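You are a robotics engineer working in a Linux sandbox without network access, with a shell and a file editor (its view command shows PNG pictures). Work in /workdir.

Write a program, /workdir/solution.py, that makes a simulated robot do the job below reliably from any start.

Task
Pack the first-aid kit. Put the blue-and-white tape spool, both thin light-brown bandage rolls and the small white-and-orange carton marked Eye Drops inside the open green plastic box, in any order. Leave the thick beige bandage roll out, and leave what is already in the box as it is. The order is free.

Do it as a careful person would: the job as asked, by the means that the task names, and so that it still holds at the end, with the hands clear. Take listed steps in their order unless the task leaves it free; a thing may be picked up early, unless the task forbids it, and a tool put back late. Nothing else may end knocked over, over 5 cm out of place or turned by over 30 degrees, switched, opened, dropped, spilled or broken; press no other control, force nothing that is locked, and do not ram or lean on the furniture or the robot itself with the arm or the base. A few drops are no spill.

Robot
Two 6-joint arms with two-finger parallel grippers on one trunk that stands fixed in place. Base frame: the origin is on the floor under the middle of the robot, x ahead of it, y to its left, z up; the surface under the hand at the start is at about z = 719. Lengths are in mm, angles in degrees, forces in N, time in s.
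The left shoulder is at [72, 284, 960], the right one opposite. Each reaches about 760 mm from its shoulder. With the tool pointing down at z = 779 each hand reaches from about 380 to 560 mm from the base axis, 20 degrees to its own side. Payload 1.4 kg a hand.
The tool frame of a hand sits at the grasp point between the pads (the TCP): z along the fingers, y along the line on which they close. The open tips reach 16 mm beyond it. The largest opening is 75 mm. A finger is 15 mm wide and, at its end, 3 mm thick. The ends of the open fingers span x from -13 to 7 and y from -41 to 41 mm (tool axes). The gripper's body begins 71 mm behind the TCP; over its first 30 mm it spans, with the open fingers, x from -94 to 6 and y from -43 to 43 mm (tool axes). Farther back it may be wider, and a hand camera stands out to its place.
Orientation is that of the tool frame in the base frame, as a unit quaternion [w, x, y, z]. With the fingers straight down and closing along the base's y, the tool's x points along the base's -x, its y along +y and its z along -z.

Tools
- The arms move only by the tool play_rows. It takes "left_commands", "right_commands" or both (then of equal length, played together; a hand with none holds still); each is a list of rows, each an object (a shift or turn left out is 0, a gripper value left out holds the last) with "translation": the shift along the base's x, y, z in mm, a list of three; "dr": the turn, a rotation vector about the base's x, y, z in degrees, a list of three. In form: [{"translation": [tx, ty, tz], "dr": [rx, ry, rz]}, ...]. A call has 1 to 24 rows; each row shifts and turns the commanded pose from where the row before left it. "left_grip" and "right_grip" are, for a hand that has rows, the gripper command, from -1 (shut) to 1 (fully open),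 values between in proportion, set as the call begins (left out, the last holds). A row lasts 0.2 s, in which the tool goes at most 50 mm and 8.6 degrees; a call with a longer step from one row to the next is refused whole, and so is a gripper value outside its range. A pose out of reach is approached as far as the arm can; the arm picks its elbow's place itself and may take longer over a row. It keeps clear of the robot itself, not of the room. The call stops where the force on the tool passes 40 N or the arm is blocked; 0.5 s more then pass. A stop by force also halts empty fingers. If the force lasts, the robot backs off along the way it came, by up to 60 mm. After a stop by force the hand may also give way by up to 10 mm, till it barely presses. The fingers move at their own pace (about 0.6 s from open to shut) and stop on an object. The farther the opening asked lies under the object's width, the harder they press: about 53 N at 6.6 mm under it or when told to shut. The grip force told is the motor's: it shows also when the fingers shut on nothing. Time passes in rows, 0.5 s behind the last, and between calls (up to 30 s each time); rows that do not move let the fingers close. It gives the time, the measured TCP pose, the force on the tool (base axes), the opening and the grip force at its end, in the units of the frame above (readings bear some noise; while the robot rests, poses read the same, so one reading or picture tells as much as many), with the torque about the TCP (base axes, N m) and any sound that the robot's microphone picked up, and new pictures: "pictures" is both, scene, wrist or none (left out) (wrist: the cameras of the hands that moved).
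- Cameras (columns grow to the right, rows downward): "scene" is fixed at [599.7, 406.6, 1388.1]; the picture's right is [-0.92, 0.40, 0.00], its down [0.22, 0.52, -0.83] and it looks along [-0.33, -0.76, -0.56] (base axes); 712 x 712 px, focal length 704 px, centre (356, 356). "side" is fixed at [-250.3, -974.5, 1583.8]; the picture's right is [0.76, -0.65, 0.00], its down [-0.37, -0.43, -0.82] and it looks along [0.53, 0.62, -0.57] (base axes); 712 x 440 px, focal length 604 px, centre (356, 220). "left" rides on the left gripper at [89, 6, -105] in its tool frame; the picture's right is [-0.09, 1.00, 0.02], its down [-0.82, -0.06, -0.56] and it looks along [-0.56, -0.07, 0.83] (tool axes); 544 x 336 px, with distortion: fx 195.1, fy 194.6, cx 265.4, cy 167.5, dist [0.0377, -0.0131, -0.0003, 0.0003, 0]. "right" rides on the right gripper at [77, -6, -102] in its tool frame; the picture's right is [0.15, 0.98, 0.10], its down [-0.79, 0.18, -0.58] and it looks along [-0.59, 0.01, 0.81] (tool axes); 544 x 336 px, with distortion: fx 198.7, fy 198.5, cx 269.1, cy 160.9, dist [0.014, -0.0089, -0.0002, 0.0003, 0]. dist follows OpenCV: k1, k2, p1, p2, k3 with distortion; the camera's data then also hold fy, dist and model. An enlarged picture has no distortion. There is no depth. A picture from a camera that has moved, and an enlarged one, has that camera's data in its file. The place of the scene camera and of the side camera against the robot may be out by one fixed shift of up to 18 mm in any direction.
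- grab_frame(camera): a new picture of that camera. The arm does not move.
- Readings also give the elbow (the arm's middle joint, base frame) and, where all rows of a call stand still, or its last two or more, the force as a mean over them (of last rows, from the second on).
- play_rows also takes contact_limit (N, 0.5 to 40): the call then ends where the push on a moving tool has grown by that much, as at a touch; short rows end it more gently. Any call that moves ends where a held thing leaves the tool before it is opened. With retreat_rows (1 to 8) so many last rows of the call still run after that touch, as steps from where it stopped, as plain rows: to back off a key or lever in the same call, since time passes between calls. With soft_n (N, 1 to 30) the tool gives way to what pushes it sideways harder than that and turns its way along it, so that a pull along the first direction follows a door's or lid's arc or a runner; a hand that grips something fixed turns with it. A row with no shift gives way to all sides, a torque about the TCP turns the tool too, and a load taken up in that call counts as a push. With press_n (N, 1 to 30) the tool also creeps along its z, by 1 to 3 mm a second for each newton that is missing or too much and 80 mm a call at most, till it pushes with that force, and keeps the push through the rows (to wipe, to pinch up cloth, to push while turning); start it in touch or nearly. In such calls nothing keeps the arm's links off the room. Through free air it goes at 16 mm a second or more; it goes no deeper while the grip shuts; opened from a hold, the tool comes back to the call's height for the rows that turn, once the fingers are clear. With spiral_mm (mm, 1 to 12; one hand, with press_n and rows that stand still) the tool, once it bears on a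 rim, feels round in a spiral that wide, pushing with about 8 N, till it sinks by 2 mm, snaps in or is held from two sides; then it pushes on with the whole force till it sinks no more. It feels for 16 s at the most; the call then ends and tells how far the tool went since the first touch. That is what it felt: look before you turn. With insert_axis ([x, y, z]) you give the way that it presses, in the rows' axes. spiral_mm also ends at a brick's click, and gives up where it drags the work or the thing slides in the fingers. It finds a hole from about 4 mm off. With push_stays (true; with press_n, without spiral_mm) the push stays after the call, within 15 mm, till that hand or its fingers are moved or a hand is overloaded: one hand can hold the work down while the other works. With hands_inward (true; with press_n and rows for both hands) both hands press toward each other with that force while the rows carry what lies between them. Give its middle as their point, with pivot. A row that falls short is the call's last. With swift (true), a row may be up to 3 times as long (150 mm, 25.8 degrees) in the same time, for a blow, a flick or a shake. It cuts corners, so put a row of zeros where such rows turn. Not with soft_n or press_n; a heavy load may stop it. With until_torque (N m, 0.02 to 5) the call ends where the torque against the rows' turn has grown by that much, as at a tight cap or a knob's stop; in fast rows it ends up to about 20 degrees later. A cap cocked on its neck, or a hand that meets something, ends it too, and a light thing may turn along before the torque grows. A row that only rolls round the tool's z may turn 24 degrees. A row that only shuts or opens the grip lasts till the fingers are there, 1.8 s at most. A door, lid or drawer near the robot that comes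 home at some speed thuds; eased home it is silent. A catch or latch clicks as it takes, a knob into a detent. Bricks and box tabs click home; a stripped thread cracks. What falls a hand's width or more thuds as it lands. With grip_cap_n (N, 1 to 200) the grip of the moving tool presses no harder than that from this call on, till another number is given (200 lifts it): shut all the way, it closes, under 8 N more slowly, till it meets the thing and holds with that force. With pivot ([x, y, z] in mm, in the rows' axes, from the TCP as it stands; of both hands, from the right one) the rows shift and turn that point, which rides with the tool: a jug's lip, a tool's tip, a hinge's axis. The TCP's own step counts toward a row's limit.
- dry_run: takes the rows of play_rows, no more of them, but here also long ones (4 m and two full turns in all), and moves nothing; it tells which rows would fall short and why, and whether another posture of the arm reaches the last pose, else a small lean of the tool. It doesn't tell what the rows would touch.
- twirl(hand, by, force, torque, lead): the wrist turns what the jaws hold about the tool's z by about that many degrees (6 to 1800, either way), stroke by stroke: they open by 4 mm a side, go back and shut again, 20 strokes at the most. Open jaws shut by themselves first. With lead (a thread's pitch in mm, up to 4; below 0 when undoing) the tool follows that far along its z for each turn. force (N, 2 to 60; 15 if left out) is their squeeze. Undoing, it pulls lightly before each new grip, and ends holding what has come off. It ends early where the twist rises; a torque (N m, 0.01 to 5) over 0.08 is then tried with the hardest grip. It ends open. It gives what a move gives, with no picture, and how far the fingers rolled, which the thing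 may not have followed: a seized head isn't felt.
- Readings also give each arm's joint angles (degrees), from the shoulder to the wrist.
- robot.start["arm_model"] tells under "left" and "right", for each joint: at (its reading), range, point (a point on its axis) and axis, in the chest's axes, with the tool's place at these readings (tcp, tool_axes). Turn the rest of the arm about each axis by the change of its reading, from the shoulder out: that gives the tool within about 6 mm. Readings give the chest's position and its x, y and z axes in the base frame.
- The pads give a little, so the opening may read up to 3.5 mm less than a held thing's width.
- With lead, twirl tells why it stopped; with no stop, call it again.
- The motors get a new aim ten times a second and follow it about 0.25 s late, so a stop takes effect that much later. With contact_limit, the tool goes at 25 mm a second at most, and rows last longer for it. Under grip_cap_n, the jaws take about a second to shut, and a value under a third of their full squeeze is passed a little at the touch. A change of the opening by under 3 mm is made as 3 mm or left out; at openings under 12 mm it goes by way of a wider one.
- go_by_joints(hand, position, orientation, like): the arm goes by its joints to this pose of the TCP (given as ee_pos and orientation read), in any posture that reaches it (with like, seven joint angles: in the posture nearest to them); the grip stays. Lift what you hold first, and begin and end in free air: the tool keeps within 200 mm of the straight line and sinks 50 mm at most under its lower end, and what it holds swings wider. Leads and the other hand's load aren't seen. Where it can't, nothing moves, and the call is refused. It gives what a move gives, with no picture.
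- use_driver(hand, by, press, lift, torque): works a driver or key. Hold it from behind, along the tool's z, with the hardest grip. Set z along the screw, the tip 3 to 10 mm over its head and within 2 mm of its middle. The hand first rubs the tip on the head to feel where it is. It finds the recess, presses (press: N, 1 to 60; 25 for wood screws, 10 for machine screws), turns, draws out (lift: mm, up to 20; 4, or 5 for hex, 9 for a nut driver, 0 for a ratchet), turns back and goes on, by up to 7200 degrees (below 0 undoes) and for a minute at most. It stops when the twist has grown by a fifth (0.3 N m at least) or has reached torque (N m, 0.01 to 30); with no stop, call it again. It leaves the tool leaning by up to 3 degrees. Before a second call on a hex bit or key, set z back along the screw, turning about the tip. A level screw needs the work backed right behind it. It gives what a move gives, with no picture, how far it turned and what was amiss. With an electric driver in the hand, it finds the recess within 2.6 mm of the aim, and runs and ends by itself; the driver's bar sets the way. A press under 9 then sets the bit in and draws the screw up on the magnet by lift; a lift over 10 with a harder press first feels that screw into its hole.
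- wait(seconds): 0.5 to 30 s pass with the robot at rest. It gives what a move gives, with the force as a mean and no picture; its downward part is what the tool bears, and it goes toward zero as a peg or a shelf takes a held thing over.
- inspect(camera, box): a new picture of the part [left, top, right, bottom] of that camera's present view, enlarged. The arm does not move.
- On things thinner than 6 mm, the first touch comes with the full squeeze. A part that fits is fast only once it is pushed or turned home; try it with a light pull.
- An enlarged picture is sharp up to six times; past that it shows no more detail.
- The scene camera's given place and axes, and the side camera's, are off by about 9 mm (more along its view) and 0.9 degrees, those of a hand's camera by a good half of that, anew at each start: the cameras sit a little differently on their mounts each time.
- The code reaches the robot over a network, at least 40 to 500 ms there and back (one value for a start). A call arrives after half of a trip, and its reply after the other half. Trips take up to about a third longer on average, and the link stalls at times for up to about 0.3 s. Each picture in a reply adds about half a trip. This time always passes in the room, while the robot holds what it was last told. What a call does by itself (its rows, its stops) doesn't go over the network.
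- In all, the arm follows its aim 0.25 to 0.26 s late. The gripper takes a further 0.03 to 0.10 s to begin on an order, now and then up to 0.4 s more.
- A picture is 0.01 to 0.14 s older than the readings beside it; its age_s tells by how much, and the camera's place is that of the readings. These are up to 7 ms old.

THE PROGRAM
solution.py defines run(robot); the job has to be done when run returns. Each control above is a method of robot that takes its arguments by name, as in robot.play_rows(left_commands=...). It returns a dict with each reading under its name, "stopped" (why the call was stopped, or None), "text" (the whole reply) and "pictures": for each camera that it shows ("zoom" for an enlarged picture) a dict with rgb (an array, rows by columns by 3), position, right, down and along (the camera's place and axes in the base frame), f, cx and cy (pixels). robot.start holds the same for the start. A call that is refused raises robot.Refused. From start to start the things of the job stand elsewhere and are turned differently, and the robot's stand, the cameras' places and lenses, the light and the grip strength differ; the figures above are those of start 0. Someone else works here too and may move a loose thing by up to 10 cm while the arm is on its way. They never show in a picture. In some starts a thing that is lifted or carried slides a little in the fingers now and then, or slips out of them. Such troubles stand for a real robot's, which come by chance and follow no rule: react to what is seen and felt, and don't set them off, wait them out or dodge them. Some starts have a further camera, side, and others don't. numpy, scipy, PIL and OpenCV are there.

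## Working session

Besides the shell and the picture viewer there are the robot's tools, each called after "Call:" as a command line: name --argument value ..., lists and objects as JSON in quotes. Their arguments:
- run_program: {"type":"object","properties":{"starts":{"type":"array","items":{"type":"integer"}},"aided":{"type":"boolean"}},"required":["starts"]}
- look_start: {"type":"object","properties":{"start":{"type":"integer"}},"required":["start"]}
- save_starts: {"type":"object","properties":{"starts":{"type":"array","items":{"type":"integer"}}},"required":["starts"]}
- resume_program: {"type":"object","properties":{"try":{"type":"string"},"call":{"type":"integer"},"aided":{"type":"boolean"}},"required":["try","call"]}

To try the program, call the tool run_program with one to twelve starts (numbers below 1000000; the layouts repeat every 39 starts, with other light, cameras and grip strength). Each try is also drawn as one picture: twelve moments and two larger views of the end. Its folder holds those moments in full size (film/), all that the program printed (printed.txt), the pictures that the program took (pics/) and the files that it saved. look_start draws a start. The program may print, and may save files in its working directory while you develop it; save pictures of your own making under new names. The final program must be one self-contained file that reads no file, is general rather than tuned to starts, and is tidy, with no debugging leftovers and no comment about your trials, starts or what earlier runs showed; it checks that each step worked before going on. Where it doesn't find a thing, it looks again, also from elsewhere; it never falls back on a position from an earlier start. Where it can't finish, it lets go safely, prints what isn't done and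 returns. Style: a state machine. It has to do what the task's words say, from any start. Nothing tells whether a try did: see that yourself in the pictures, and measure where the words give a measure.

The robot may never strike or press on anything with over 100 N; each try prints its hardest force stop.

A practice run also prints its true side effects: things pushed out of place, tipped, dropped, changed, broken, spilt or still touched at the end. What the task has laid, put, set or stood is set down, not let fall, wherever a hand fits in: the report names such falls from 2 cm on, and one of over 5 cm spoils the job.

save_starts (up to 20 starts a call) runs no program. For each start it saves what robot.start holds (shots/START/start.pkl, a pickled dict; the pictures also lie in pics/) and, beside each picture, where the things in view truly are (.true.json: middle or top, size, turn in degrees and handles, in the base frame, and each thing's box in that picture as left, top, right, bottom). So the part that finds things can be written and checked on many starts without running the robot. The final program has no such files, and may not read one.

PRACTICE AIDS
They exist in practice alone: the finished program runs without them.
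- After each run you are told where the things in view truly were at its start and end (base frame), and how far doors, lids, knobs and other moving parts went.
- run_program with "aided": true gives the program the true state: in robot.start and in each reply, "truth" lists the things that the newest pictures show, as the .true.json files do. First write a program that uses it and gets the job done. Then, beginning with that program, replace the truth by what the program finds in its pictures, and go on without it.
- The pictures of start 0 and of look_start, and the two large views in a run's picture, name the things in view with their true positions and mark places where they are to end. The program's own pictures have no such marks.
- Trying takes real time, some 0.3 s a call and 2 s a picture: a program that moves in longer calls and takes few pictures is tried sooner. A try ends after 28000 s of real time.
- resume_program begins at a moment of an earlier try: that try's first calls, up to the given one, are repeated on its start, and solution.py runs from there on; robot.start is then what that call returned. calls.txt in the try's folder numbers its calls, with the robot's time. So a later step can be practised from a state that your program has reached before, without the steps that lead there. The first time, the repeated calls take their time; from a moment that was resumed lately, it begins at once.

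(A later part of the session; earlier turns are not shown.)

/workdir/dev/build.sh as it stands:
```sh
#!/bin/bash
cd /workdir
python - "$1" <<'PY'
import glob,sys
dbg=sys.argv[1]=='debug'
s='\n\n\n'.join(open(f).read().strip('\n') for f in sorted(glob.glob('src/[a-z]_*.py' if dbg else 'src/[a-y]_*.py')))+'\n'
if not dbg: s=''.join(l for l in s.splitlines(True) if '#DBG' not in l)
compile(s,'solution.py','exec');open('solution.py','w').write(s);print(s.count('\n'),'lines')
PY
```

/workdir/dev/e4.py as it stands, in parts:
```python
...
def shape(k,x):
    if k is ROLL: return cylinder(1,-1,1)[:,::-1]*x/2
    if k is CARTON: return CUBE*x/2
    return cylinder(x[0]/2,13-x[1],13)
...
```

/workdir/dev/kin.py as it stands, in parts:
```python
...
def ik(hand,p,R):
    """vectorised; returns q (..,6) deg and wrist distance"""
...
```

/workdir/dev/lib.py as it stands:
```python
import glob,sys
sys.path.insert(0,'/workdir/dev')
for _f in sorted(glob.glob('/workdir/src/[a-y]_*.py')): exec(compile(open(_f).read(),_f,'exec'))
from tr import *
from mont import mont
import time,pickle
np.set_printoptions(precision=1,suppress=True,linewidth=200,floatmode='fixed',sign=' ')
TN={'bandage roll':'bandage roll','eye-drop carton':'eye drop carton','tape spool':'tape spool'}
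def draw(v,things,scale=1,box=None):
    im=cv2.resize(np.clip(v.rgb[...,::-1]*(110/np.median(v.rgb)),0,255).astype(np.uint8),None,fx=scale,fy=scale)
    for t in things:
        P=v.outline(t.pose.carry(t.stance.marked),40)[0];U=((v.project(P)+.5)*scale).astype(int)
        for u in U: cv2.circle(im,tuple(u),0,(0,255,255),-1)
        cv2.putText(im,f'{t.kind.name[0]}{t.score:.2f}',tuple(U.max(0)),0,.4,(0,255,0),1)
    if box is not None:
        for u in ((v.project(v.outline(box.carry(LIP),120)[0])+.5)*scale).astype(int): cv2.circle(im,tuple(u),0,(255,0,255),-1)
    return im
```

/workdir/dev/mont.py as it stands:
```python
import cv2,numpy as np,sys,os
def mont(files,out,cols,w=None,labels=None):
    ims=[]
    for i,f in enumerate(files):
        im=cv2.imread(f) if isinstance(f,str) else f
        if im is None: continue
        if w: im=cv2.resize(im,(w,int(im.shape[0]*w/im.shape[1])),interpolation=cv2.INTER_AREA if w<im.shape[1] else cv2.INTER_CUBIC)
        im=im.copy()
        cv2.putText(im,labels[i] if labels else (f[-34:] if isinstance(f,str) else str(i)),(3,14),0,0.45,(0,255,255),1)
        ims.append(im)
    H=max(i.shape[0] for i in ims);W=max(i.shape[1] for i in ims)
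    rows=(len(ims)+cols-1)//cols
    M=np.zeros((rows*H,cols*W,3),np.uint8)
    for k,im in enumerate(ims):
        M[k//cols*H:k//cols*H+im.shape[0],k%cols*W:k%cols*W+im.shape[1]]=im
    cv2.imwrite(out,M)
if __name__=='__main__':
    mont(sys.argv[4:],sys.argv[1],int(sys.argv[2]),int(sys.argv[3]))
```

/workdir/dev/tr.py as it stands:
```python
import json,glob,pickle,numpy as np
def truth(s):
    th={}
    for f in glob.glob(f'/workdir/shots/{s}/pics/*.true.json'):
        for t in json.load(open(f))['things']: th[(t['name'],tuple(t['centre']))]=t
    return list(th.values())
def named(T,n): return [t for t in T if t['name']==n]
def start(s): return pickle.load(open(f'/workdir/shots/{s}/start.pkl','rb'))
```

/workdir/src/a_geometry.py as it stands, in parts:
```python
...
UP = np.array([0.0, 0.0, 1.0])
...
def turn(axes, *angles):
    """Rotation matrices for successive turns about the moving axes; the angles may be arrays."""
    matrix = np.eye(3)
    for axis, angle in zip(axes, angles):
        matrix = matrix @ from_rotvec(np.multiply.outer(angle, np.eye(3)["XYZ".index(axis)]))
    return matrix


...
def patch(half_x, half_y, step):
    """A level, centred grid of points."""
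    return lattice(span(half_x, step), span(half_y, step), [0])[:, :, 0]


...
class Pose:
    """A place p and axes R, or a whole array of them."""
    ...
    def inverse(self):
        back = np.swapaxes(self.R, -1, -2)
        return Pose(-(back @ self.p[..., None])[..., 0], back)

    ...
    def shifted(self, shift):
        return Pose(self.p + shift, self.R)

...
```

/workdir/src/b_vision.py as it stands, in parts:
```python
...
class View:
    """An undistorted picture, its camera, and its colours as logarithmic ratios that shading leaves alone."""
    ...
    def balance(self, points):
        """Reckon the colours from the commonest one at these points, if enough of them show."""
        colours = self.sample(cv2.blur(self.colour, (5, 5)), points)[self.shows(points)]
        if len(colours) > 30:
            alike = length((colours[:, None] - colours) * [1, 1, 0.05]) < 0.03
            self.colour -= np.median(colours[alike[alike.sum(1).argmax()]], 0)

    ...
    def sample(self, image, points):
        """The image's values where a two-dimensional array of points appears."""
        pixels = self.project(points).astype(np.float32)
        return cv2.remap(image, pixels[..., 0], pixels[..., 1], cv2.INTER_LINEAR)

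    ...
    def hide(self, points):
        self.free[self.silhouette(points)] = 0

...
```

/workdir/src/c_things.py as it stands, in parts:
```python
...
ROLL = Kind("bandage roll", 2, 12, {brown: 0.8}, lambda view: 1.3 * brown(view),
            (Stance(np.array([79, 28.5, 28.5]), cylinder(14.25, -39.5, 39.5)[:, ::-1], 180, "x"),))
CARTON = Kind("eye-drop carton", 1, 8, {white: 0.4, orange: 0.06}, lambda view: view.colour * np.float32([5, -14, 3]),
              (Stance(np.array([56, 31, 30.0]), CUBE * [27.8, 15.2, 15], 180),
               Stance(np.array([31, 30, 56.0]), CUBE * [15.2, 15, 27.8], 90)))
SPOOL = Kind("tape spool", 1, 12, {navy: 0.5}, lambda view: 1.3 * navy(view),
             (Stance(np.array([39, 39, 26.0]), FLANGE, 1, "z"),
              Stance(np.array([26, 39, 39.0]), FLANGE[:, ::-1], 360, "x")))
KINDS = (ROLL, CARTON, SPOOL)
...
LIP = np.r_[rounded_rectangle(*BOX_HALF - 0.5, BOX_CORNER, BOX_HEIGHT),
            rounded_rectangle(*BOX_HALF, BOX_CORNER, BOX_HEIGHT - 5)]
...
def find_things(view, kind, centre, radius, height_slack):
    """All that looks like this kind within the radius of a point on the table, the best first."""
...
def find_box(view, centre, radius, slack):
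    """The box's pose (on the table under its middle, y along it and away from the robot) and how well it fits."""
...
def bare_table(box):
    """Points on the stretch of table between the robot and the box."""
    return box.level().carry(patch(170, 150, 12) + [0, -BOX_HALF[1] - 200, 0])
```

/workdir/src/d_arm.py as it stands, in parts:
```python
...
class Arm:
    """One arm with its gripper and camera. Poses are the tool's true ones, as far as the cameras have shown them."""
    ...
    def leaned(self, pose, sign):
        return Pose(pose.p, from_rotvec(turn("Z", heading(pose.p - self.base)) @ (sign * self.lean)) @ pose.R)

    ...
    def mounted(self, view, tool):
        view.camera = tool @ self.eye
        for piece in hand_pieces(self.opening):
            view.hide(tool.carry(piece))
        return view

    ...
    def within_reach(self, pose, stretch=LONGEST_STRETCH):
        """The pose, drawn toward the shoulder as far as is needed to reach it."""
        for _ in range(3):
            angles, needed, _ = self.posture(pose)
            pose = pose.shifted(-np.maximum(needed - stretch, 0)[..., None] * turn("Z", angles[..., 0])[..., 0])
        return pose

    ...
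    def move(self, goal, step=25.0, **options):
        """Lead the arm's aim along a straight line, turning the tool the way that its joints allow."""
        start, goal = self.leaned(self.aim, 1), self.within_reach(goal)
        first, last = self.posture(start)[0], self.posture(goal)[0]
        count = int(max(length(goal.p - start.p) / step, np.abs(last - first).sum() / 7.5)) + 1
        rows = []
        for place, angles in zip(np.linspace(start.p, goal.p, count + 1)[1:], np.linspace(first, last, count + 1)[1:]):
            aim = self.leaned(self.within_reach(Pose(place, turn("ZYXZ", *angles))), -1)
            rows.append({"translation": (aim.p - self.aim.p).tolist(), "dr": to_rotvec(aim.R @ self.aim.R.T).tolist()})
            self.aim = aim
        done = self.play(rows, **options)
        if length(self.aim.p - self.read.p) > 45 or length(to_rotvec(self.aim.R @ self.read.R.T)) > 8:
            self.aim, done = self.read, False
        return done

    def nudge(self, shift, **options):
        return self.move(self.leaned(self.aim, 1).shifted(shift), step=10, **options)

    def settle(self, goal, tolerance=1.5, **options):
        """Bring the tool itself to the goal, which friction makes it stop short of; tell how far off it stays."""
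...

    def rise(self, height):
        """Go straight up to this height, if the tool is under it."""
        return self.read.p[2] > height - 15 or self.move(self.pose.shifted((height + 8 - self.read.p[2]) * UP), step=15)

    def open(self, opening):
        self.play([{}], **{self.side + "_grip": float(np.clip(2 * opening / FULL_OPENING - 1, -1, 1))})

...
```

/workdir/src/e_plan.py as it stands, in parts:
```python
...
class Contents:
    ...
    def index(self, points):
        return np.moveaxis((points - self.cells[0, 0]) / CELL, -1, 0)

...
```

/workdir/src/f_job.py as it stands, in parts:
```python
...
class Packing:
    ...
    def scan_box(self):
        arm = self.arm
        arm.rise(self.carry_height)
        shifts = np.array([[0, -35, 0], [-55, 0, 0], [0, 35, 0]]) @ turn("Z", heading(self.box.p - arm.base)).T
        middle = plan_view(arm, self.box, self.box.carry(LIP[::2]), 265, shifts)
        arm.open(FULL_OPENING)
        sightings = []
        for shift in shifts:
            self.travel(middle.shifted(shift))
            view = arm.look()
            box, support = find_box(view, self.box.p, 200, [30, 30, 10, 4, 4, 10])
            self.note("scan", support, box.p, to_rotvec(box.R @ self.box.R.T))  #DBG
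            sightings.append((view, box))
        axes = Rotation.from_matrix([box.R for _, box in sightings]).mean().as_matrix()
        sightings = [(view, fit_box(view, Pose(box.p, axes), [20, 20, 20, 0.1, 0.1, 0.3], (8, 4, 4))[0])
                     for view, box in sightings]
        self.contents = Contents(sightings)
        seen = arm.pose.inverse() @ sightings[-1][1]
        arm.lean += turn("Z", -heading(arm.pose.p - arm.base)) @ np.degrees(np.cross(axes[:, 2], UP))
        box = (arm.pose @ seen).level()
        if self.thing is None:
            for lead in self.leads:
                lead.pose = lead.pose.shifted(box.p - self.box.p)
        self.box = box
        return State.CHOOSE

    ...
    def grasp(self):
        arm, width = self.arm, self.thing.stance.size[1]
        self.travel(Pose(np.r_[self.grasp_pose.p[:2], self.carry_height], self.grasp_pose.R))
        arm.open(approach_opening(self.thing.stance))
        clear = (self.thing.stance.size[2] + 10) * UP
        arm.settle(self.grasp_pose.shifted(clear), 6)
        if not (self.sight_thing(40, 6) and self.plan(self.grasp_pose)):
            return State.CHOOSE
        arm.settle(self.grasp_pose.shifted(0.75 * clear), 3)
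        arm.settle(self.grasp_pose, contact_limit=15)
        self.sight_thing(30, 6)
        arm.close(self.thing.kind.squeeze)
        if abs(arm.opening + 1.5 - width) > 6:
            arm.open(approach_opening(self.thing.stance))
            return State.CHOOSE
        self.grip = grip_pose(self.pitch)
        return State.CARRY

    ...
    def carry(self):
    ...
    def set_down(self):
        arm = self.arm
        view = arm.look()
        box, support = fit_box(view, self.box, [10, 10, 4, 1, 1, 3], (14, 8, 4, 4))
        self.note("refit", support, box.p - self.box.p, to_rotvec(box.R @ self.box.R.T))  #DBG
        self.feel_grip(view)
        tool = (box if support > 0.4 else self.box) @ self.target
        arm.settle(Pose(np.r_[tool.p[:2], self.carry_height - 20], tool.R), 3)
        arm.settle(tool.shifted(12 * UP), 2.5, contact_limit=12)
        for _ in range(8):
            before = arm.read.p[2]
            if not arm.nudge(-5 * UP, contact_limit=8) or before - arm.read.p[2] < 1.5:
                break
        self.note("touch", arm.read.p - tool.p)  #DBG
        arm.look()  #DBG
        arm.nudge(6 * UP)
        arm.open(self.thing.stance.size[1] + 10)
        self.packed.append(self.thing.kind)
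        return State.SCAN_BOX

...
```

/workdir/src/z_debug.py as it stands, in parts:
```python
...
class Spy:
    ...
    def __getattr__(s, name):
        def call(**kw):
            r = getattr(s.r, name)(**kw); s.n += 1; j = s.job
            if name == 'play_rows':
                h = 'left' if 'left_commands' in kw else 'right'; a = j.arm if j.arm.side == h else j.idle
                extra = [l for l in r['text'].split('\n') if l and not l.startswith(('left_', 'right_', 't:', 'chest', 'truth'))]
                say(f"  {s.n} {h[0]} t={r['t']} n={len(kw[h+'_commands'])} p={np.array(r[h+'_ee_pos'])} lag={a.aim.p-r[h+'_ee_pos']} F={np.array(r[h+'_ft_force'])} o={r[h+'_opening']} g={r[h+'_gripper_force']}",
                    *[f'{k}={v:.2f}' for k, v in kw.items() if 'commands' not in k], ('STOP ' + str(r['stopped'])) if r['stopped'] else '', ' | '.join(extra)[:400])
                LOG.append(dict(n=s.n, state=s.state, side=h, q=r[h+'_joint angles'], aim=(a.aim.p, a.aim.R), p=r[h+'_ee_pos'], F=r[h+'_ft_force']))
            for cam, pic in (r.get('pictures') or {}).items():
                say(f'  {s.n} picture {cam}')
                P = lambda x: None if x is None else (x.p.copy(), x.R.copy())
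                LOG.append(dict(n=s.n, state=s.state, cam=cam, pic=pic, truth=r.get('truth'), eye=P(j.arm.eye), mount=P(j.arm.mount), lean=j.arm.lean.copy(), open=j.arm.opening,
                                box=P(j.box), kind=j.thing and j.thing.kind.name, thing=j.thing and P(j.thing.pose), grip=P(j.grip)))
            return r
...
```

```bash
cd /workdir; grep -m1 STOP runs/006_start0/log.txt | cut -c130-; cat runs/006_start0/printed.txt; cat > dev/show.py <<'EOF'
# show.py RUN COLS WIDTH n... (mN = height map after call N; 'maps' = all last scan views + maps; state names allowed)
from lib import *
D=pickle.load(open(f'/workdir/runs/{sys.argv[1]}/log.pkl','rb'))['log'];ims=[];lab=[]
def bright(rgb): return np.clip(rgb[...,::-1]*max(1,105/np.percentile(rgb,60)),0,255).astype(np.uint8)
def mapim(e):
    p=[x for x in D if 'pic' in x and x['n']<=e['n']][-1];v=View(p['pic']);B=find_box(v,p['box'][0],200,[30,30,10,4,4,10])[0]
    G=B.carry(patch(73,119,.75)+22*UP);o=bright(v.sample(v.rgb,G))
    return np.vstack([o,cv2.resize(cv2.applyColorMap((e['H']*3.4).astype(np.uint8),cv2.COLORMAP_TURBO),o.shape[1::-1],interpolation=0)])
for a in sys.argv[4:]:
    for e in D:
        if 'pic' in e and (a==str(e['n']) or a==e['state']): ims.append(bright(e['pic']['rgb']));lab.append(f"{e['n']} {e['state']}")
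        if 'H' in e and a in('maps',f"m{e['n']}"): ims.append(mapim(e));lab.append(f"map {e['n']}")
mont(ims,'/workdir/view/a.png',int(sys.argv[2]),int(sys.argv[3]),lab)
EOF
python dev/show.py 006_start0 5 317 maps; cp view/a.png view/b.png; python dev/show.py 006_start0 4 400 set_down carry
```

```text
pped in row 3 (right hand): the force on the tool changed by as much as was asked; the commanded pose now lies on the row's line, as far along as the tool got right joints allow a turn about the tool's z of: [90.0, -150.0] | stopped in row 3 (right hand): the force on the tool changed by as much as was asked; the commanded pose now lies on the row's line, as far along as the tool got
```

View /workdir/view/a.png

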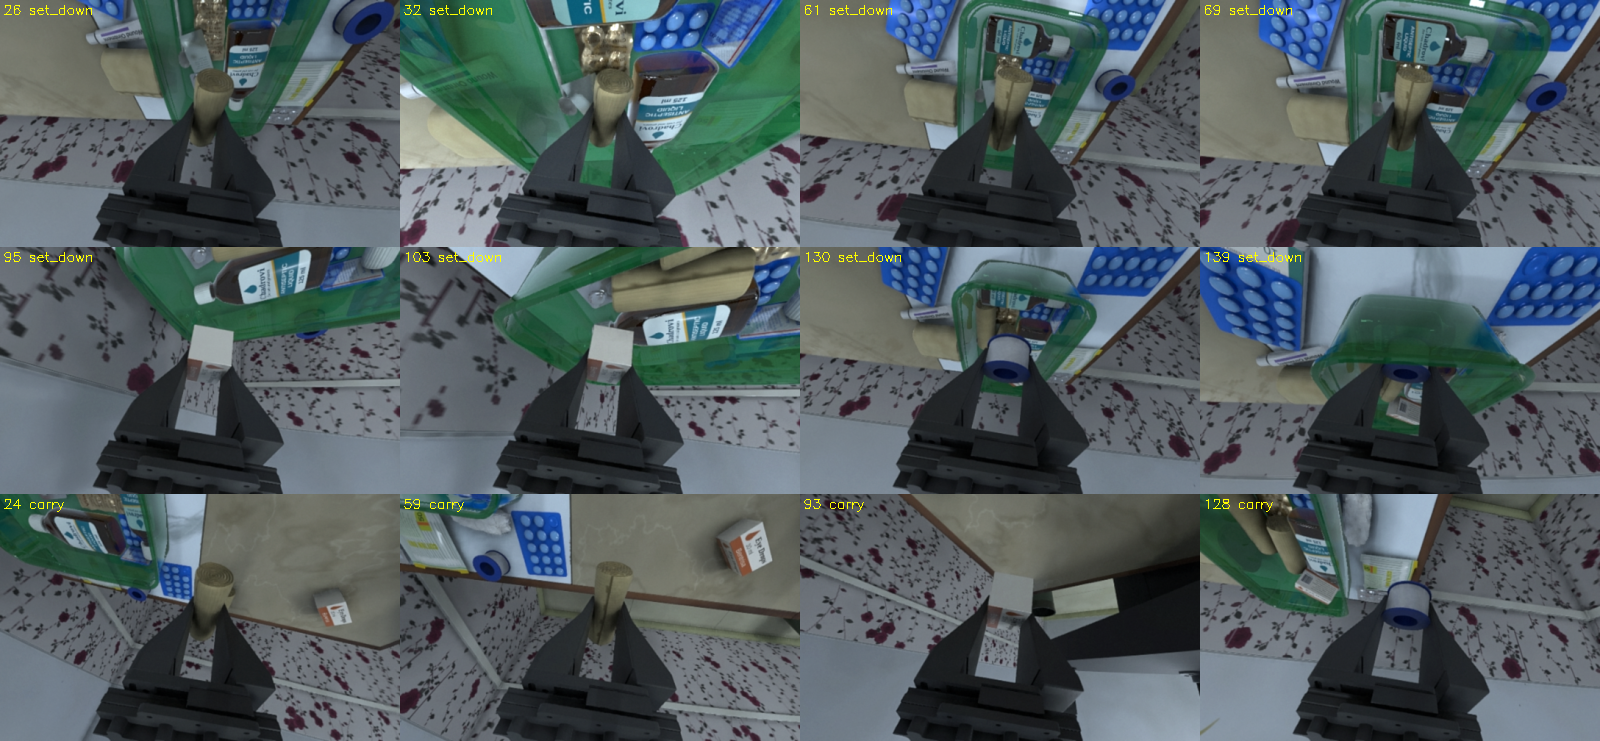

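View /workdir/view/b.png

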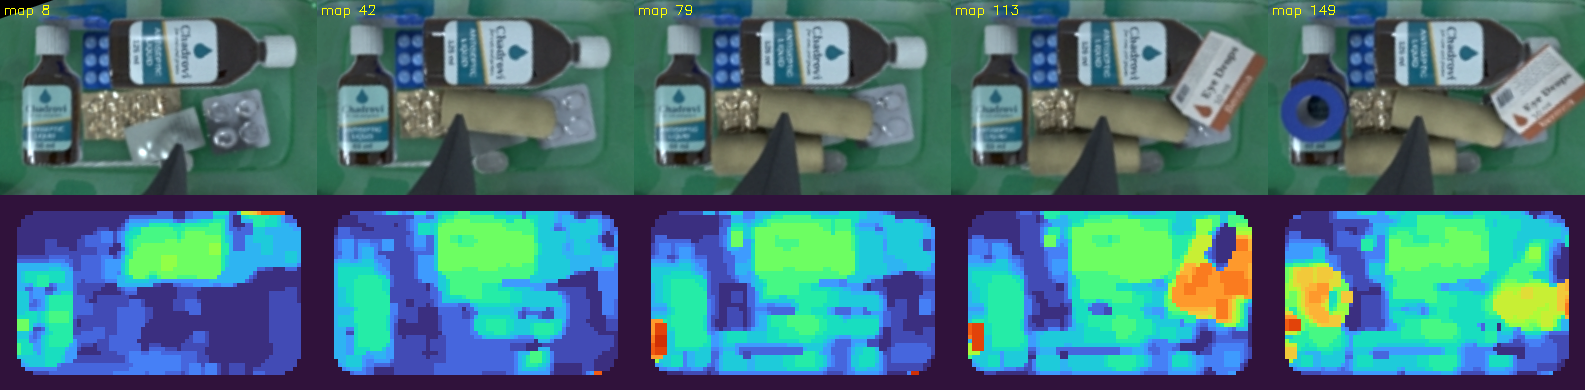

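```bash
cd /workdir; cat > dev/e9.py <<'EOF'
from lib import *
import kin
D=pickle.load(open(f'/workdir/runs/{sys.argv[1]}/log.pkl','rb'))['log'];prev=None
np.set_printoptions(precision=2)
for e in D:
    if 'q' in e and e['side']=='right':
        q=np.array(e['q'])[[0,1,3,4,5,6]];qa=kin.ik('right',*e['aim'])[0];qa[4]+=90
        if prev is not None and int(sys.argv[2])<=e['n']<=int(sys.argv[3]): print(e['n'],e['state'][:5],'dq',np.round(q-prev,1).tolist(),'lag',(qa-q),'F',e['F'])
        prev=q
EOF
python dev/e9.py 006_start0 3 41
```

```text
3 scan_ dq [-25.5, 58.1, -55.0, -13.8, -18.7, 104.1] lag [-0.08  1.08 -0.96 -0.12 38.90  0.48] F [-9.0, 9.3, -1.4]
5 scan_ dq [1.7, -16.1, 31.4, -15.5, 0.0, 2.0] lag [ 0.16 -0.63  0.09  0.06 38.53  0.50] F [5.9, -4.9, -1.0]
7 scan_ dq [5.7, 9.2, -18.1, 6.2, 0.7, 5.9] lag [ 0.22  0.87 -0.80  0.24 36.61  0.54] F [-9.5, 6.0, -0.5]
9 appro dq [23.6, -36.9, 62.4, -39.5, -8.3, -131.6] lag [ 1.79 -2.47  3.04 -1.81 53.76 -5.40] F [-0.3, -1.8, -0.6]
10 appro dq [1.5, -1.6, 2.4, -1.3, -0.1, -5.6] lag [ 0.29 -0.87  0.64 -0.51 53.86  0.20] F [5.4, -1.4, -1.1]
12 appro dq [7.2, 6.8, -15.2, 19.3, 17.6, -2.0] lag [ 0.17  0.31 -0.12 -0.00 18.31 -0.02] F [-0.7, -0.8, -0.8]
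14 grasp dq [0.0, 0.0, 0.0, -0.1, -0.1, -0.2] lag [ 0.02 -0.25  0.66 -0.11 18.45  0.02] F [4.6, -0.1, -0.4]
15 grasp dq [-0.1, 0.0, 0.2, 0.0, 0.1, 0.0] lag [ 0.12 -0.25  0.46 -0.11 18.35  0.02] F [1.2, -0.5, 0.7]
16 grasp dq [0.0, 7.3, 6.5, -14.2, -0.1, -0.2] lag [ 0.12  0.55  0.13 -0.18 18.46  0.21] F [1.1, -1.0, 1.3]
18 grasp dq [-0.2, 2.5, 0.4, -2.7, 0.0, -0.1] lag [ 0.32  0.36  0.47 -0.54 18.44  0.36] F [-0.8, 0.1, 2.2]
19 grasp dq [0.1, 4.5, 1.7, -5.9, -0.1, 0.0] lag [ 0.33  0.55 -0.19 -0.38 18.51  0.48] F [-2.3, 0.2, 2.8]
20 grasp dq [0.0, 0.2, -0.6, 0.1, 0.0, 0.0] lag [ 0.39  0.64 -0.49  0.12 18.50  0.54] F [-3.5, -0.3, 1.5]
22 grasp dq [0.2, 0.2, -0.3, 0.2, 0.6, 0.2] lag [ 0.19  0.44 -0.19 -0.08 17.90  0.34] F [-2.3, -0.4, 1.5]
23 carry dq [-0.5, -15.7, -6.3, 21.9, -1.3, 0.0] lag [-0.25 -1.01 -0.31  0.31 20.85 -0.25] F [0.0, 0.6, -2.3]
25 carry dq [-19.6, 29.7, -48.6, 21.7, 15.8, 76.8] lag [ -0.38   0.46  -0.21   0.03 -11.55   0.24] F [-11.9, 3.8, -1.4]
27 set_d dq [-1.1, 3.3, -1.2, -0.9, -0.4, -0.4] lag [ -0.18   0.54   0.06  -0.37 -10.38  -0.12] F [-7.8, 3.4, 0.8]
28 set_d dq [-0.1, 5.5, 5.4, -11.0, -0.5, -0.1] lag [ 0.07  0.61  0.13 -0.39 -9.91  0.13] F [-1.9, 0.7, 1.1]
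29 set_d dq [-0.3, 0.0, 1.9, -2.6, -0.8, 0.0] lag [-0.17  0.15  0.57 -0.74 -7.48 -0.04] F [0.1, 0.1, 1.0]
30 set_d dq [-0.5, 0.0, 1.4, -2.3, -1.6, 0.0] lag [-0.22 -0.20  1.37 -1.33 -4.23 -0.18] F [4.6, -2.3, 2.0]
31 set_d dq [-0.7, -0.9, 2.2, -3.4, -2.0, -0.1] lag [-0.07  0.45  1.23 -0.78 -0.57 -0.19] F [7.0, -3.3, 1.8]
33 set_d dq [-0.5, -0.7, 1.5, -1.8, -1.5, 0.0] lag [-0.13 -0.30  1.42 -0.22  2.61 -0.27] F [3.7, -1.3, 1.0]
34 set_d dq [0.1, 0.0, 0.0, -0.3, 0.3, -0.1] lag [-0.23 -0.30  1.42  0.08  2.31 -0.17] F [2.7, -0.5, -0.1]
35 scan_ dq [-0.5, -8.4, -6.7, 15.5, -1.6, -0.1] lag [-0.10 -1.33  0.15 -0.12  5.02  0.10] F [0.2, 0.4, -1.9]
36 scan_ dq [0.0, 0.0, -0.2, 0.3, 0.0, 0.0] lag [-0.10 -1.33  0.35 -0.42  5.02  0.10] F [-0.9, 0.5, -2.5]
37 scan_ dq [-14.5, 4.6, -7.1, 7.6, -20.4, 55.1] lag [-0.20  1.09 -0.91  0.64 46.22  0.11] F [-2.8, 2.0, 0.9]
39 scan_ dq [1.2, -13.4, 25.7, -11.4, -0.5, 1.6] lag [ 0.36 -0.80  0.54 -0.37 46.43  0.40] F [7.0, -5.3, -0.6]
41 scan_ dq [6.4, 7.3, -13.9, 3.4, 1.3, 6.5] lag [ 0.08  1.26 -1.69  0.81 43.82  0.35] F [0.4, -0.7, -0.2]
```

```bash
cd /workdir && python - <<'EOF'
a=open('src/d_arm.py').read()
a=a.replace('''            aim = self.leaned(self.within_reach(Pose(place, turn("ZYXZ", *angles))), -1)
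''','''            aim = Pose(place, turn("ZYXZ", *angles))
            aim.p = self.within_reach(self.leaned(aim, 1)).p
''')
a=a.replace('''    def rise(self, height):''','''    def lower(self, height, step):
        """Go down to this height in steps; tell whether the tool stopped following on the way, borne by something."""
        owed = 0.0
        while self.read.p[2] > height + 1:
            before = self.read.p[2]
            asked = np.clip(before - height, 2, step)
            if not self.nudge(-asked * UP):
                return True
            owed = max(0.8 * owed + asked - (before - self.read.p[2]), 0)
            if owed > 4:
                return True
        return False

    def rise(self, height):''')
open('src/d_arm.py','w').write(a)
a=open('src/f_job.py').read()
i=a.index("        arm.settle(tool.shifted(12 * UP)");j=a.index('        self.note("touch"')
a=a[:i]+'''        arm.settle(tool.shifted(25 * UP), 2.5)
        arm.lower(tool.p[2] + 10, 16)
        arm.lower(tool.p[2] - 30, 4)
'''+a[j:]
a=a.replace("arm.settle(self.grasp_pose, contact_limit=15)","arm.settle(self.grasp_pose)").replace("arm.nudge(6 * UP)","arm.nudge(5 * UP)")
a=a.replace("self.box.carry(LIP[::2])","self.box.carry(np.r_[LIP[::2], patch(56, 100, 28).reshape(-1, 3) + 25 * UP])")
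open('src/f_job.py','w').write(a)
a=open('src/z_debug.py').read()
a=a.replace("'chest', 'truth')","'chest', 'truth', 'left joints', 'right joints', 'stopped in')")
open('src/z_debug.py','w').write(a)
EOF
dev/build.sh debug
```

```text
1048 lines
```

Call:
run_program --starts '[4,8,13,17]' --aided true

```text
start 4: the program ran to its end; ended at 235 s after 138 calls; force stops 0; side effects: none; picture: runs/007_start4/film.png
truly, at the start (base frame, mm): tape spool middle [706.0, -231.0, 729.0], turned 30.0 degrees; first-aid box middle [643.0, -351.0, 753.0], turned -130.0 degrees; bandage roll middle [563.0, -118.0, 729.0]; bandage roll middle [517.0, -216.0, 728.0]; eye drop carton middle [463.0, -67.0, 731.0], turned -25.0 degrees; tablet strip middle [495.0, -389.0, 730.0], turned -129.0 degrees; plaster pack middle [487.0, -382.0, 722.0], turned -130.0 degrees; tube cap middle [517.0, -471.0, 727.0], turned -34.0 degrees; ointment tube middle [539.0, -438.0, 722.0], turned -34.0 degrees; antiseptic bottle middle [580.0, -299.0, 732.0], turned -39.0 degrees; medicine spoon middle [586.0, -372.0, 723.0], turned -128.0 degrees; crepe bandage middle [585.0, -464.0, 738.0]; bottle cap middle [607.0, -265.0, 732.0], turned -39.0 degrees; vitamin strip middle [617.0, -347.0, 722.0], turned -129.0 degrees; empty foil wrapper middle [625.0, -377.0, 726.0], its own corners [[605.0, -352.0, 725.0], [593.0, -380.0, 726.0], [646.0, -403.0, 725.0], [658.0, -374.0, 725.0]], 100% lying open; cut tablet strip middle [624.0, -297.0, 722.0], turned -129.0 degrees
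truly, at the end (base frame, mm): tape spool middle [688.0, -412.0, 737.0], turned 25.0 degrees; first-aid box middle [643.0, -351.0, 753.0], turned -130.0 degrees; bandage roll middle [563.0, -118.0, 729.0]; bandage roll middle [622.0, -363.0, 737.0]; eye drop carton middle [638.0, -352.0, 766.0], turned -10.0 degrees; tablet strip middle [495.0, -389.0, 730.0], turned -129.0 degrees; plaster pack middle [487.0, -382.0, 722.0], turned -130.0 degrees; tube cap middle [517.0, -471.0, 727.0], turned -34.0 degrees; ointment tube middle [539.0, -438.0, 722.0], turned -34.0 degrees; antiseptic bottle middle [580.0, -299.0, 732.0], turned -39.0 degrees; medicine spoon middle [586.0, -372.0, 723.0], turned -128.0 degrees; crepe bandage middle [585.0, -464.0, 738.0]; bottle cap middle [607.0, -265.0, 732.0], turned -39.0 degrees; vitamin strip middle [619.0, -348.0, 722.0], turned -129.0 degrees; cut tablet strip middle [624.0, -297.0, 722.0], turned -129.0 degrees; empty foil wrapper middle [628.0, -379.0, 725.0], its own corners [[607.0, -353.0, 725.0], [595.0, -382.0, 726.0], [649.0, -404.0, 724.0], [661.0, -375.0, 724.0]], 100% lying open

start 8: the program ran to its end; ended at 197 s after 138 calls; force stops 0; side effects: none; picture: runs/007_start8/film.png
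truly, at the start (base frame, mm): tape spool middle [708.0, -222.0, 736.0], turned -175.0 degrees; first-aid box middle [649.0, -366.0, 760.0], turned -128.0 degrees; bandage roll middle [562.0, -135.0, 736.0]; bandage roll middle [520.0, -234.0, 735.0]; eye drop carton middle [372.0, -273.0, 738.0], turned -23.0 degrees; tablet strip middle [493.0, -403.0, 737.0], turned -140.0 degrees; plaster pack middle [487.0, -395.0, 729.0], turned -140.0 degrees; tube cap middle [527.0, -489.0, 734.0], turned -32.0 degrees; ointment tube middle [548.0, -456.0, 729.0], turned -32.0 degrees; antiseptic bottle middle [585.0, -315.0, 739.0], turned -38.0 degrees; medicine spoon middle [593.0, -388.0, 730.0], turned -127.0 degrees; crepe bandage middle [594.0, -480.0, 745.0]; bottle cap middle [611.0, -281.0, 739.0], turned -38.0 degrees; vitamin strip middle [623.0, -363.0, 729.0], turned -127.0 degrees; cut tablet strip middle [628.0, -312.0, 729.0], turned -128.0 degrees; empty foil wrapper middle [632.0, -392.0, 733.0], its own corners [[611.0, -367.0, 732.0], [599.0, -396.0, 733.0], [653.0, -417.0, 732.0], [665.0, -388.0, 732.0]], 100% lying open
truly, at the end (base frame, mm): tape spool middle [665.0, -368.0, 771.0], turned -102.0 degrees; first-aid box middle [651.0, -363.0, 760.0], turned -129.0 degrees; bandage roll middle [629.0, -368.0, 745.0]; bandage roll middle [623.0, -321.0, 757.0]; eye drop carton middle [366.0, -276.0, 738.0], turned -36.0 degrees; tablet strip middle [493.0, -403.0, 737.0], turned -140.0 degrees; plaster pack middle [487.0, -395.0, 729.0], turned -140.0 degrees; tube cap middle [527.0, -489.0, 734.0], turned -32.0 degrees; ointment tube middle [548.0, -456.0, 729.0], turned -32.0 degrees; antiseptic bottle middle [587.0, -312.0, 739.0], turned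 -37.0 degrees; medicine spoon middle [594.0, -385.0, 730.0], turned -127.0 degrees; crepe bandage middle [594.0, -480.0, 745.0]; bottle cap middle [612.0, -277.0, 739.0], turned -37.0 degrees; vitamin strip middle [624.0, -365.0, 729.0], turned -126.0 degrees; cut tablet strip middle [630.0, -310.0, 729.0], turned -129.0 degrees; empty foil wrapper middle [634.0, -400.0, 733.0], its own corners [[617.0, -372.0, 732.0], [601.0, -398.0, 733.0], [651.0, -428.0, 731.0], [666.0, -402.0, 731.0]], 100% lying open

start 13: the program ran to its end; ended at 217 s after 142 calls; force stops 0; side effects: none; picture: runs/007_start13/film.png
truly, at the start (base frame, mm): tape spool middle [706.0, -255.0, 734.0], turned 135.0 degrees; first-aid box middle [640.0, -372.0, 758.0], turned -135.0 degrees; bandage roll middle [581.0, -133.0, 734.0]; bandage roll middle [527.0, -226.0, 733.0]; eye drop carton middle [357.0, -7.0, 736.0], turned 172.0 degrees; plaster pack middle [480.0, -387.0, 727.0], turned -149.0 degrees; tablet strip middle [485.0, -397.0, 735.0], turned -149.0 degrees; antiseptic bottle middle [582.0, -314.0, 737.0], turned -45.0 degrees; ointment tube middle [529.0, -449.0, 727.0], turned -39.0 degrees; bottle cap middle [612.0, -283.0, 737.0], turned -45.0 degrees; tube cap middle [504.0, -480.0, 732.0], turned -39.0 degrees; medicine spoon middle [581.0, -388.0, 728.0], turned -133.0 degrees; short tablet strip middle [637.0, -288.0, 740.0], turned 45.0 degrees; cut tablet strip middle [626.0, -316.0, 727.0], turned -135.0 degrees; vitamin strip middle [614.0, -366.0, 727.0], turned -134.0 degrees; tablet strip middle [642.0, -210.0, 724.0], turned -41.0 degrees
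truly, at the end (base frame, mm): tape spool middle [706.0, -255.0, 734.0], turned 135.0 degrees; first-aid box middle [642.0, -373.0, 758.0], turned -135.0 degrees; bandage roll middle [641.0, -310.0, 760.0]; bandage roll middle [630.0, -387.0, 742.0]; eye drop carton middle [594.0, -326.0, 768.0], turned 174.0 degrees; plaster pack middle [480.0, -387.0, 727.0], turned -149.0 degrees; tablet strip middle [485.0, -397.0, 735.0], turned -149.0 degrees; antiseptic bottle middle [585.0, -315.0, 737.0], turned -42.0 degrees; ointment tube middle [529.0, -449.0, 727.0], turned -39.0 degrees; bottle cap middle [614.0, -283.0, 737.0], turned -42.0 degrees; tube cap middle [504.0, -480.0, 732.0], turned -39.0 degrees; medicine spoon middle [583.0, -388.0, 728.0], turned -134.0 degrees; short tablet strip middle [640.0, -288.0, 740.0], turned 46.0 degrees; cut tablet strip middle [628.0, -317.0, 727.0], turned -135.0 degrees; vitamin strip middle [616.0, -369.0, 727.0], turned -134.0 degrees; tablet strip middle [642.0, -210.0, 724.0], turned -41.0 degrees

start 17: the program ran to its end; ended at 248 s after 177 calls; force stops 0; side effects: none; picture: runs/007_start17/film.png
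truly, at the start (base frame, mm): tape spool middle [730.0, -250.0, 736.0], turned 84.0 degrees; first-aid box middle [647.0, -387.0, 760.0], turned -132.0 degrees; bandage roll middle [579.0, -150.0, 736.0]; bandage roll middle [529.0, -246.0, 735.0]; eye drop carton middle [541.0, -53.0, 738.0], turned 105.0 degrees; plaster pack middle [482.0, -407.0, 729.0], turned -139.0 degrees; tablet strip middle [489.0, -415.0, 737.0], turned -138.0 degrees; antiseptic bottle middle [587.0, -332.0, 739.0], turned -42.0 degrees; tube cap middle [516.0, -501.0, 734.0], turned -37.0 degrees; ointment tube middle [539.0, -469.0, 729.0], turned -37.0 degrees; bottle cap middle [616.0, -300.0, 739.0], turned -42.0 degrees
truly, at the end (base frame, mm): tape spool middle [708.0, -442.0, 742.0], turned 57.0 degrees; first-aid box middle [646.0, -392.0, 760.0], turned -129.0 degrees; bandage roll middle [613.0, -362.0, 744.0]; bandage roll middle [678.0, -458.0, 742.0]; eye drop carton middle [642.0, -351.0, 773.0], turned -29.0 degrees; plaster pack middle [482.0, -407.0, 729.0], turned -139.0 degrees; tablet strip middle [489.0, -415.0, 737.0], turned -138.0 degrees; antiseptic bottle middle [581.0, -338.0, 739.0], turned -35.0 degrees; bottle cap middle [606.0, -303.0, 739.0], turned -35.0 degrees; tube cap middle [516.0, -501.0, 734.0], turned -37.0 degrees; ointment tube middle [539.0, -469.0, 729.0], turned -37.0 degrees
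```

```bash
cd /workdir; cat > dev/brief.sh <<'EOF'
#!/bin/bash
# brief.sh RUN [regex]
grep -E "${2:-== (appr|grasp|set_d)|STOP|touch|refit|set down|finds|# grasp|grip_cap|lean|Error}" /workdir/runs/$1/log.txt | sed -E 's/array\(//g; s/  */ /g; s/([0-9]\.[0-9])[0-9]{3,}/\1/g; s/right_//g; s/[][(),]//g' | cut -c1-${3:-150}
EOF
chmod +x dev/brief.sh; for s in 4 8 13 17; do echo "##### $s"; dev/brief.sh 007_start$s '== appr|STOP|touch|set down|finds|grasp inf|grip_cap|Error' 110; done
```

```text
##### 4
== approach bandage roll
 # finds 0.78  516.7 -218.8 733.2 49.0 0.61  566.5 -106.3 723.7 51.0 0.0  368.9 -213.0 730.8 134.0
 # finds 0.66  516.8 -218.3 731.6 51.0 0.45  501.4 -236.8 730.8 49.0
 # finds 0.5  514.6 -220.8 732.1 52.0
 21 r t=44.9 n=6 p= 514.2 -221.8 739.1 lag=-3.7 1.1 -6.9 F=-2.7 1.0 2.2 o=23.4 g=11.9 grip_cap_n=12.00 grip=-1
 # set down 4.92  20.0 -15.0 23.2 90.0  -0.3 160.1 25.3 30.7 496.0 42.1
 # touch  3.3 -0.7 1.6
== approach bandage roll
 # finds 0.75  566.5 -110.8 727.9 49.0
 # finds 0.36  549.1 -129.8 728.3 49.0
== approach eye-drop carton
 # finds 0.89 459.6 -67.5 733.2 157.0 0.06 572.5 -36.3 733.3 141.0 0.02  567.5 -117.3 745.7 54.0
 # finds 0.89 461.4 -66.5 731.6 157.0 0.2 469.7 -73.5 754.8 52.0
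 # finds 0.94 461.3 -66.9 732.9 156.0
 68 r t=123.3 n=6 p=455.9 -65.3 738.4 lag=-2.6 -1.4 -5.2 F= 0.7 -0.7 1.6 o=31.5 g=8.1 grip_cap_n=8.00 grip=-1.
 # set down 11.19  8.0 -10.0 51.0 120.0  -5.0 154.4 1.4 3.1 489.5 37.6
 # touch  4.7 -0.2 -1.4
== approach tape spool
 # finds 1.0  703.4 -233.4 729.6 -1.0
 # finds 1.0  712.1 -236.4 726.5 0.0
 # finds 
 109 r t=188.5 n=6 p= 707.3 -232.3 742.5 lag=-0.5 -0.4 -3.2 F= 0.4 0.8 -0.8 o=38.1 g=15.6 grip_cap_n=12.00 gri
 # set down 10.91 16.0 75.0 23.2 80.0  -4.0 144.0 29.4 34.0 507.3 28.5
 # touch  4.0 -1.0 2.7
##### 8
== approach bandage roll
 # finds 0.78  567.0 -119.5 742.7 51.0 0.0  523.8 -224.7 740.9 51.0
 # finds 0.71  564.9 -121.2 742.2 51.0
 # finds 0.82  564.4 -123.4 741.4 51.0
 19 r t=37.7 n=6 p= 560.9 -124.6 747.1 lag=-2.6 -0.6 -5.1 F= 0.1 -0.1 0.9 o=24.0 g=11.0 grip_cap_n=12.00 grip=
 # set down 7.24  16.0 -20.0 24.8 90.0  -4.8 155.9 14.4 29.3 486.3 36.1
 # touch  3.4 -0.2 -4.5
== approach bandage roll
 # finds 0.72  518.7 -229.2 744.1 52.0
 # finds 0.8  518.1 -230.4 741.3 51.0
 # finds 0.7  518.8 -231.2 739.4 51.0
 56 r t=86.4 n=6 p= 515.6 -231.3 749.2 lag=-2.9 0.6 -6.2 F=-4.1 -1.5 1.2 o=23.8 g=8.9 grip_cap_n=12.00 grip=-1
 # set down 9.42 -12.0 -65.0 44.1 40.0  -5.4 166.9 -1.3 82.7 483.4 48.8
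 # touch 4.2 0.5 3.0
== approach eye-drop carton
 # finds 0.89  372.2 -269.1 745.1 159.0
 # finds 0.51  413.2 -282.1 752.5 168.0
 # finds 0.43  363.5 -277.5 755.9 147.0
 95 r t=138.8 n=6 p= 407.1 -281.4 758.5 lag=-2.0 0.2 -2.5 F=-0.6 -0.7 0.2 o=0.0 g=11.7 grip_cap_n=8.00 grip=-1
== approach tape spool
 # finds 0.99  717.3 -213.5 747.1 1.0
 # finds 0.93  719.5 -219.9 743.8 2.0
 # finds 
 111 r t=159.2 n=6 p= 717.9 -217.7 753.5 lag=-4.6 -1.4 -8.1 F=7.7 1.9 0.8 o=38.0 g=11.0 grip_cap_n=12.00 grip=
 # set down 9.6 -8.0 15.0 46.5 170.0 -13.3 147.0 -35.0 -46.0 485.1 26.2
 # touch  1.5 -0.8 -0.5
##### 13
== approach bandage roll
 # finds 0.81  524.4 -227.3 742.5 43.0 0.77  589.1 -121.5 735.0 42.0
 # finds 0.87  522.6 -229.8 741.6 43.0
 # finds 0.64  523.3 -230.0 739.0 43.0
 19 r t=36.8 n=6 p= 519.2 -232.7 748.2 lag=-2.4 -1.8 -4.4 F=-2.3 0.6 1.8 o=23.4 g=11.2 grip_cap_n=12.00 grip=-
 # set down 4.47  20.0 -15.0 23.3 80.0  -4.9 163.3 18.5 48.4 494.6 45.8
 # touch  2.2 -0.1 3.6
== approach bandage roll
 # finds 0.71  584.5 -124.9 738.4 43.0
 # finds 0.64  574.1 -135.0 741.8 43.0
 # finds 0.82  583.0 -128.7 738.5 43.0
 65 r t=100.6 n=6 p= 567.7 -138.0 746.4 lag=-0.7 -3.4 -3.3 F=-1.4 -0.5 0.6 o=24.2 g=10.6 grip_cap_n=12.00 grip
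 # set down 7.22  -4.0 -55.0 43.3 90.0  1.1 153.8 22.5 41.3 445.4 24.0
 # touch  2.5 -1.1 -0.1
== approach eye-drop carton
 # finds 0.88 358.2 -3.2 739.5 171.0 0.03 421.4 143.7 747.4 69.0 0.02 459.8 108.9 745.4 81.0
 # finds 0.91 356.3 -3.3 741.1 170.0
 # finds 0.87 353.8 -1.8 740.9 171.0
 101 r t=155.3 n=6 p=352.1 -3.2 748.1 lag=-0.7 -5.8 -3.0 F=-0.2 -0.2 1.0 o=31.2 g=10.3 grip_cap_n=8.00 grip=-1
 # set down 19.9  8.0 -70.0 51.0 130.0  -4.4 164.5 -2.9 1.3 485.2 47.9
 # touch 7.8 4.1 2.5
== approach tape spool
 # finds 1.0  711.7 -261.5 738.3 -1.0 0.58  737.3 -284.4 732.9 138.0
 # finds 1.0  710.8 -258.2 737.8 -0.0
 # finds 0.0  709.2 -258.1 737.1 0.0 0.0  741.1 -249.9 744.9 -155.0
##### 17
== approach bandage roll
 # finds 0.74  576.5 -144.2 738.0 44.0
 # finds 0.75  582.0 -143.8 732.7 43.0
 # finds 0.65  583.1 -142.2 733.3 44.0
 20 r t=37.4 n=6 p= 579.8 -146.1 741.5 lag=-0.7 -3.1 -8.2 F=6.5 1.6 2.3 o=23.8 g=11.7 grip_cap_n=12.00 grip=-1
 # set down 4.9  -4.0 -50.0 26.2 -170.0  -3.9 161.5 -8.6 -59.2 474.0 38.4
 # touch  3.8 -0.4 5.2
== approach bandage roll
 # finds 0.75  523.2 -251.2 737.8 45.0 0.0  367.0 -170.0 738.2 105.0
 # finds 0.63  515.2 -260.0 739.6 44.0
 # finds 0.68  529.8 -247.1 735.1 45.0 0.53  497.3 -277.0 737.2 41.0
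 60 r t=87.2 n=6 p= 511.1 -264.9 746.9 lag=-2.5 -1.0 -4.9 F=0.1 0.3 1.4 o=23.4 g=9.2 grip_cap_n=12.00 grip=-1.
 # set down 5.73 24.0 55.0 26.2 80.0  -8.0 147.7 26.9 39.7 494.8 28.7
 # touch  1.4 -0.8 -0.5
== approach eye-drop carton
 # finds 0.76 540.7 -55.5 743.9 104.0 0.04 439.2 23.9 753.0 40.0 0.03 421.6 72.0 738.2 107.0
 # finds 0.95 541.5 -54.7 742.0 104.0 0.38 531.8 -29.1 757.8 41.0
 # finds 0.04 539.8 -52.9 740.0 103.0
 110 r t=155.5 n=6 p=543.1 -60.4 751.9 lag= 1.1 -1.2 0.8 F=-4.3 -1.5 0.0 o=31.0 g=11.9 grip_cap_n=8.00 grip=-1
 # set down 9.6 -24.0 -40.0 51.0 100.0  -1.7 148.2 16.2 24.2 460.4 22.4
 # touch  4.5 -0.5 -0.2
== approach tape spool
 # finds 1.0  732.9 -250.2 738.4 -1.0 0.52  759.4 -254.7 737.7 170.0
 # finds 0.88  738.4 -250.7 737.3 1.0
 # finds 
 156 r t=214.7 n=6 p= 730.5 -249.4 746.3 lag= 0.5 -2.0 3.8 F=7.8 1.2 0.1 o=38.3 g=12.8 grip_cap_n=12.00 grip=-
 # set down 14.17 -4.0 75.0 39.0 90.0  -7.4 137.8 23.4 24.8 499.8 20.1
 # touch -2.2 0.1 3.6
```

```bash
cd /workdir; cat >> dev/lib.py <<'EOF'
def load(run):
    D=pickle.load(open(f'/workdir/runs/{run}/log.pkl','rb'));return D['log'],D['start']
def wview(e):
    """View of a logged wrist picture as the program saw it, and the tool pose"""
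    v=View(e['pic']);A=Arm.__new__(Arm);A.side=e['cam'];A.base=np.array([60.,-300 if e['cam']=='right' else 300,960]);A.lean=e['lean'];A.eye=Pose(*e['eye']);A.opening=e['open']
    A.read=v.camera@Pose(*e['mount']).inverse();return A.mounted(v,A.pose),A.pose
KN={k.name:k for k in KINDS}
def grey(a): return cv2.cvtColor(np.clip(a*255,0,255).astype(np.uint8),8)
EOF
cat > dev/e10.py <<'EOF'
from lib import *
ims=[];lab=[]
for run,kind,idx in(('007_start4',ROLL,(1,2)),('007_start17',ROLL,(2,)),('007_start13',ROLL,(2,)),('007_start8',CARTON,(0,1)),('007_start17',CARTON,(1,)),('007_start13',SPOOL,(0,1)),('007_start4',SPOOL,(1,))):
    E=[e for e in load(run)[0] if 'pic' in e and e['state']=='grasp' and e['kind']==kind.name]
    for i in idx:
        e=E[i];v,tool=wview(e);B=Pose(*e['box']);v.hide(B.carry(LIP));v.balance(bare_table(B))
        F=find_things(v,kind,e['thing'][0]-kind.stances[0].size[2]/2*UP,40,6)
        ims+=[draw(v,F[:1])[:260,80:460],grey(sum(c(v) for c in kind.colours)*.8+.2*(1-v.free))[:260,80:460]];lab+=[f"{run} {e['n']}",'']
mont(ims,'view/a.png',4,380,lab)
EOF
python dev/e10.py; tail -12 runs/007_start13/log.txt | cut -c1-330
```

```text
  137 r t=207.5 n=2 p=[ 702.8 -251.5  846.9] lag=[ 0.9 -5.8  0.7] F=[-7.5 -1.5  1.1] o=74.9 g=0.1  
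  138 r t=209.5 n=1 p=[ 703.0 -251.6  842.8] lag=[ 0.7 -5.7  4.8] F=[ 8.0  1.7 -0.9] o=54.6 g=0.0 right_grip=0.47  
  139 r t=211.2 n=5 p=[ 702.8 -257.3  789.5] lag=[ 2.6 -5.6  2.1] F=[-1.9  0.2  0.8] o=54.6 g=0.1  
  140 picture right
   # finds [(0.0, array([ 709.2, -258.1,  737.1]), 0.0), (0.0, array([ 741.1, -249.9,  744.9]), -155.0)]
   cpu 0.04
== choose tape spool
   cpu 0.0
== finish tape spool
  141 r t=213.1 n=5 p=[ 701.6 -254.3  852.6] lag=[ 0.5 -3.0  3.0] F=[-9.0 -0.4 -0.3] o=54.6 g=0.0  
  142 r t=217.2 n=17 p=[ 311.2 -242.9  981.2] lag=[-2.0 -2.2  4.4] F=[ 0.2  0.0 -0.4] o=54.6 g=0.1  
   cpu 0.01Traceback (most recent call last):
  File "/workdir/dev/e10.py", line 6, in <module>
    e=E[i];v,tool=wview(e);B=Pose(*e['box']);v.hide(B.carry(LIP));v.balance(bare_table(B))
      ~^^^
IndexError: list index out of range
```

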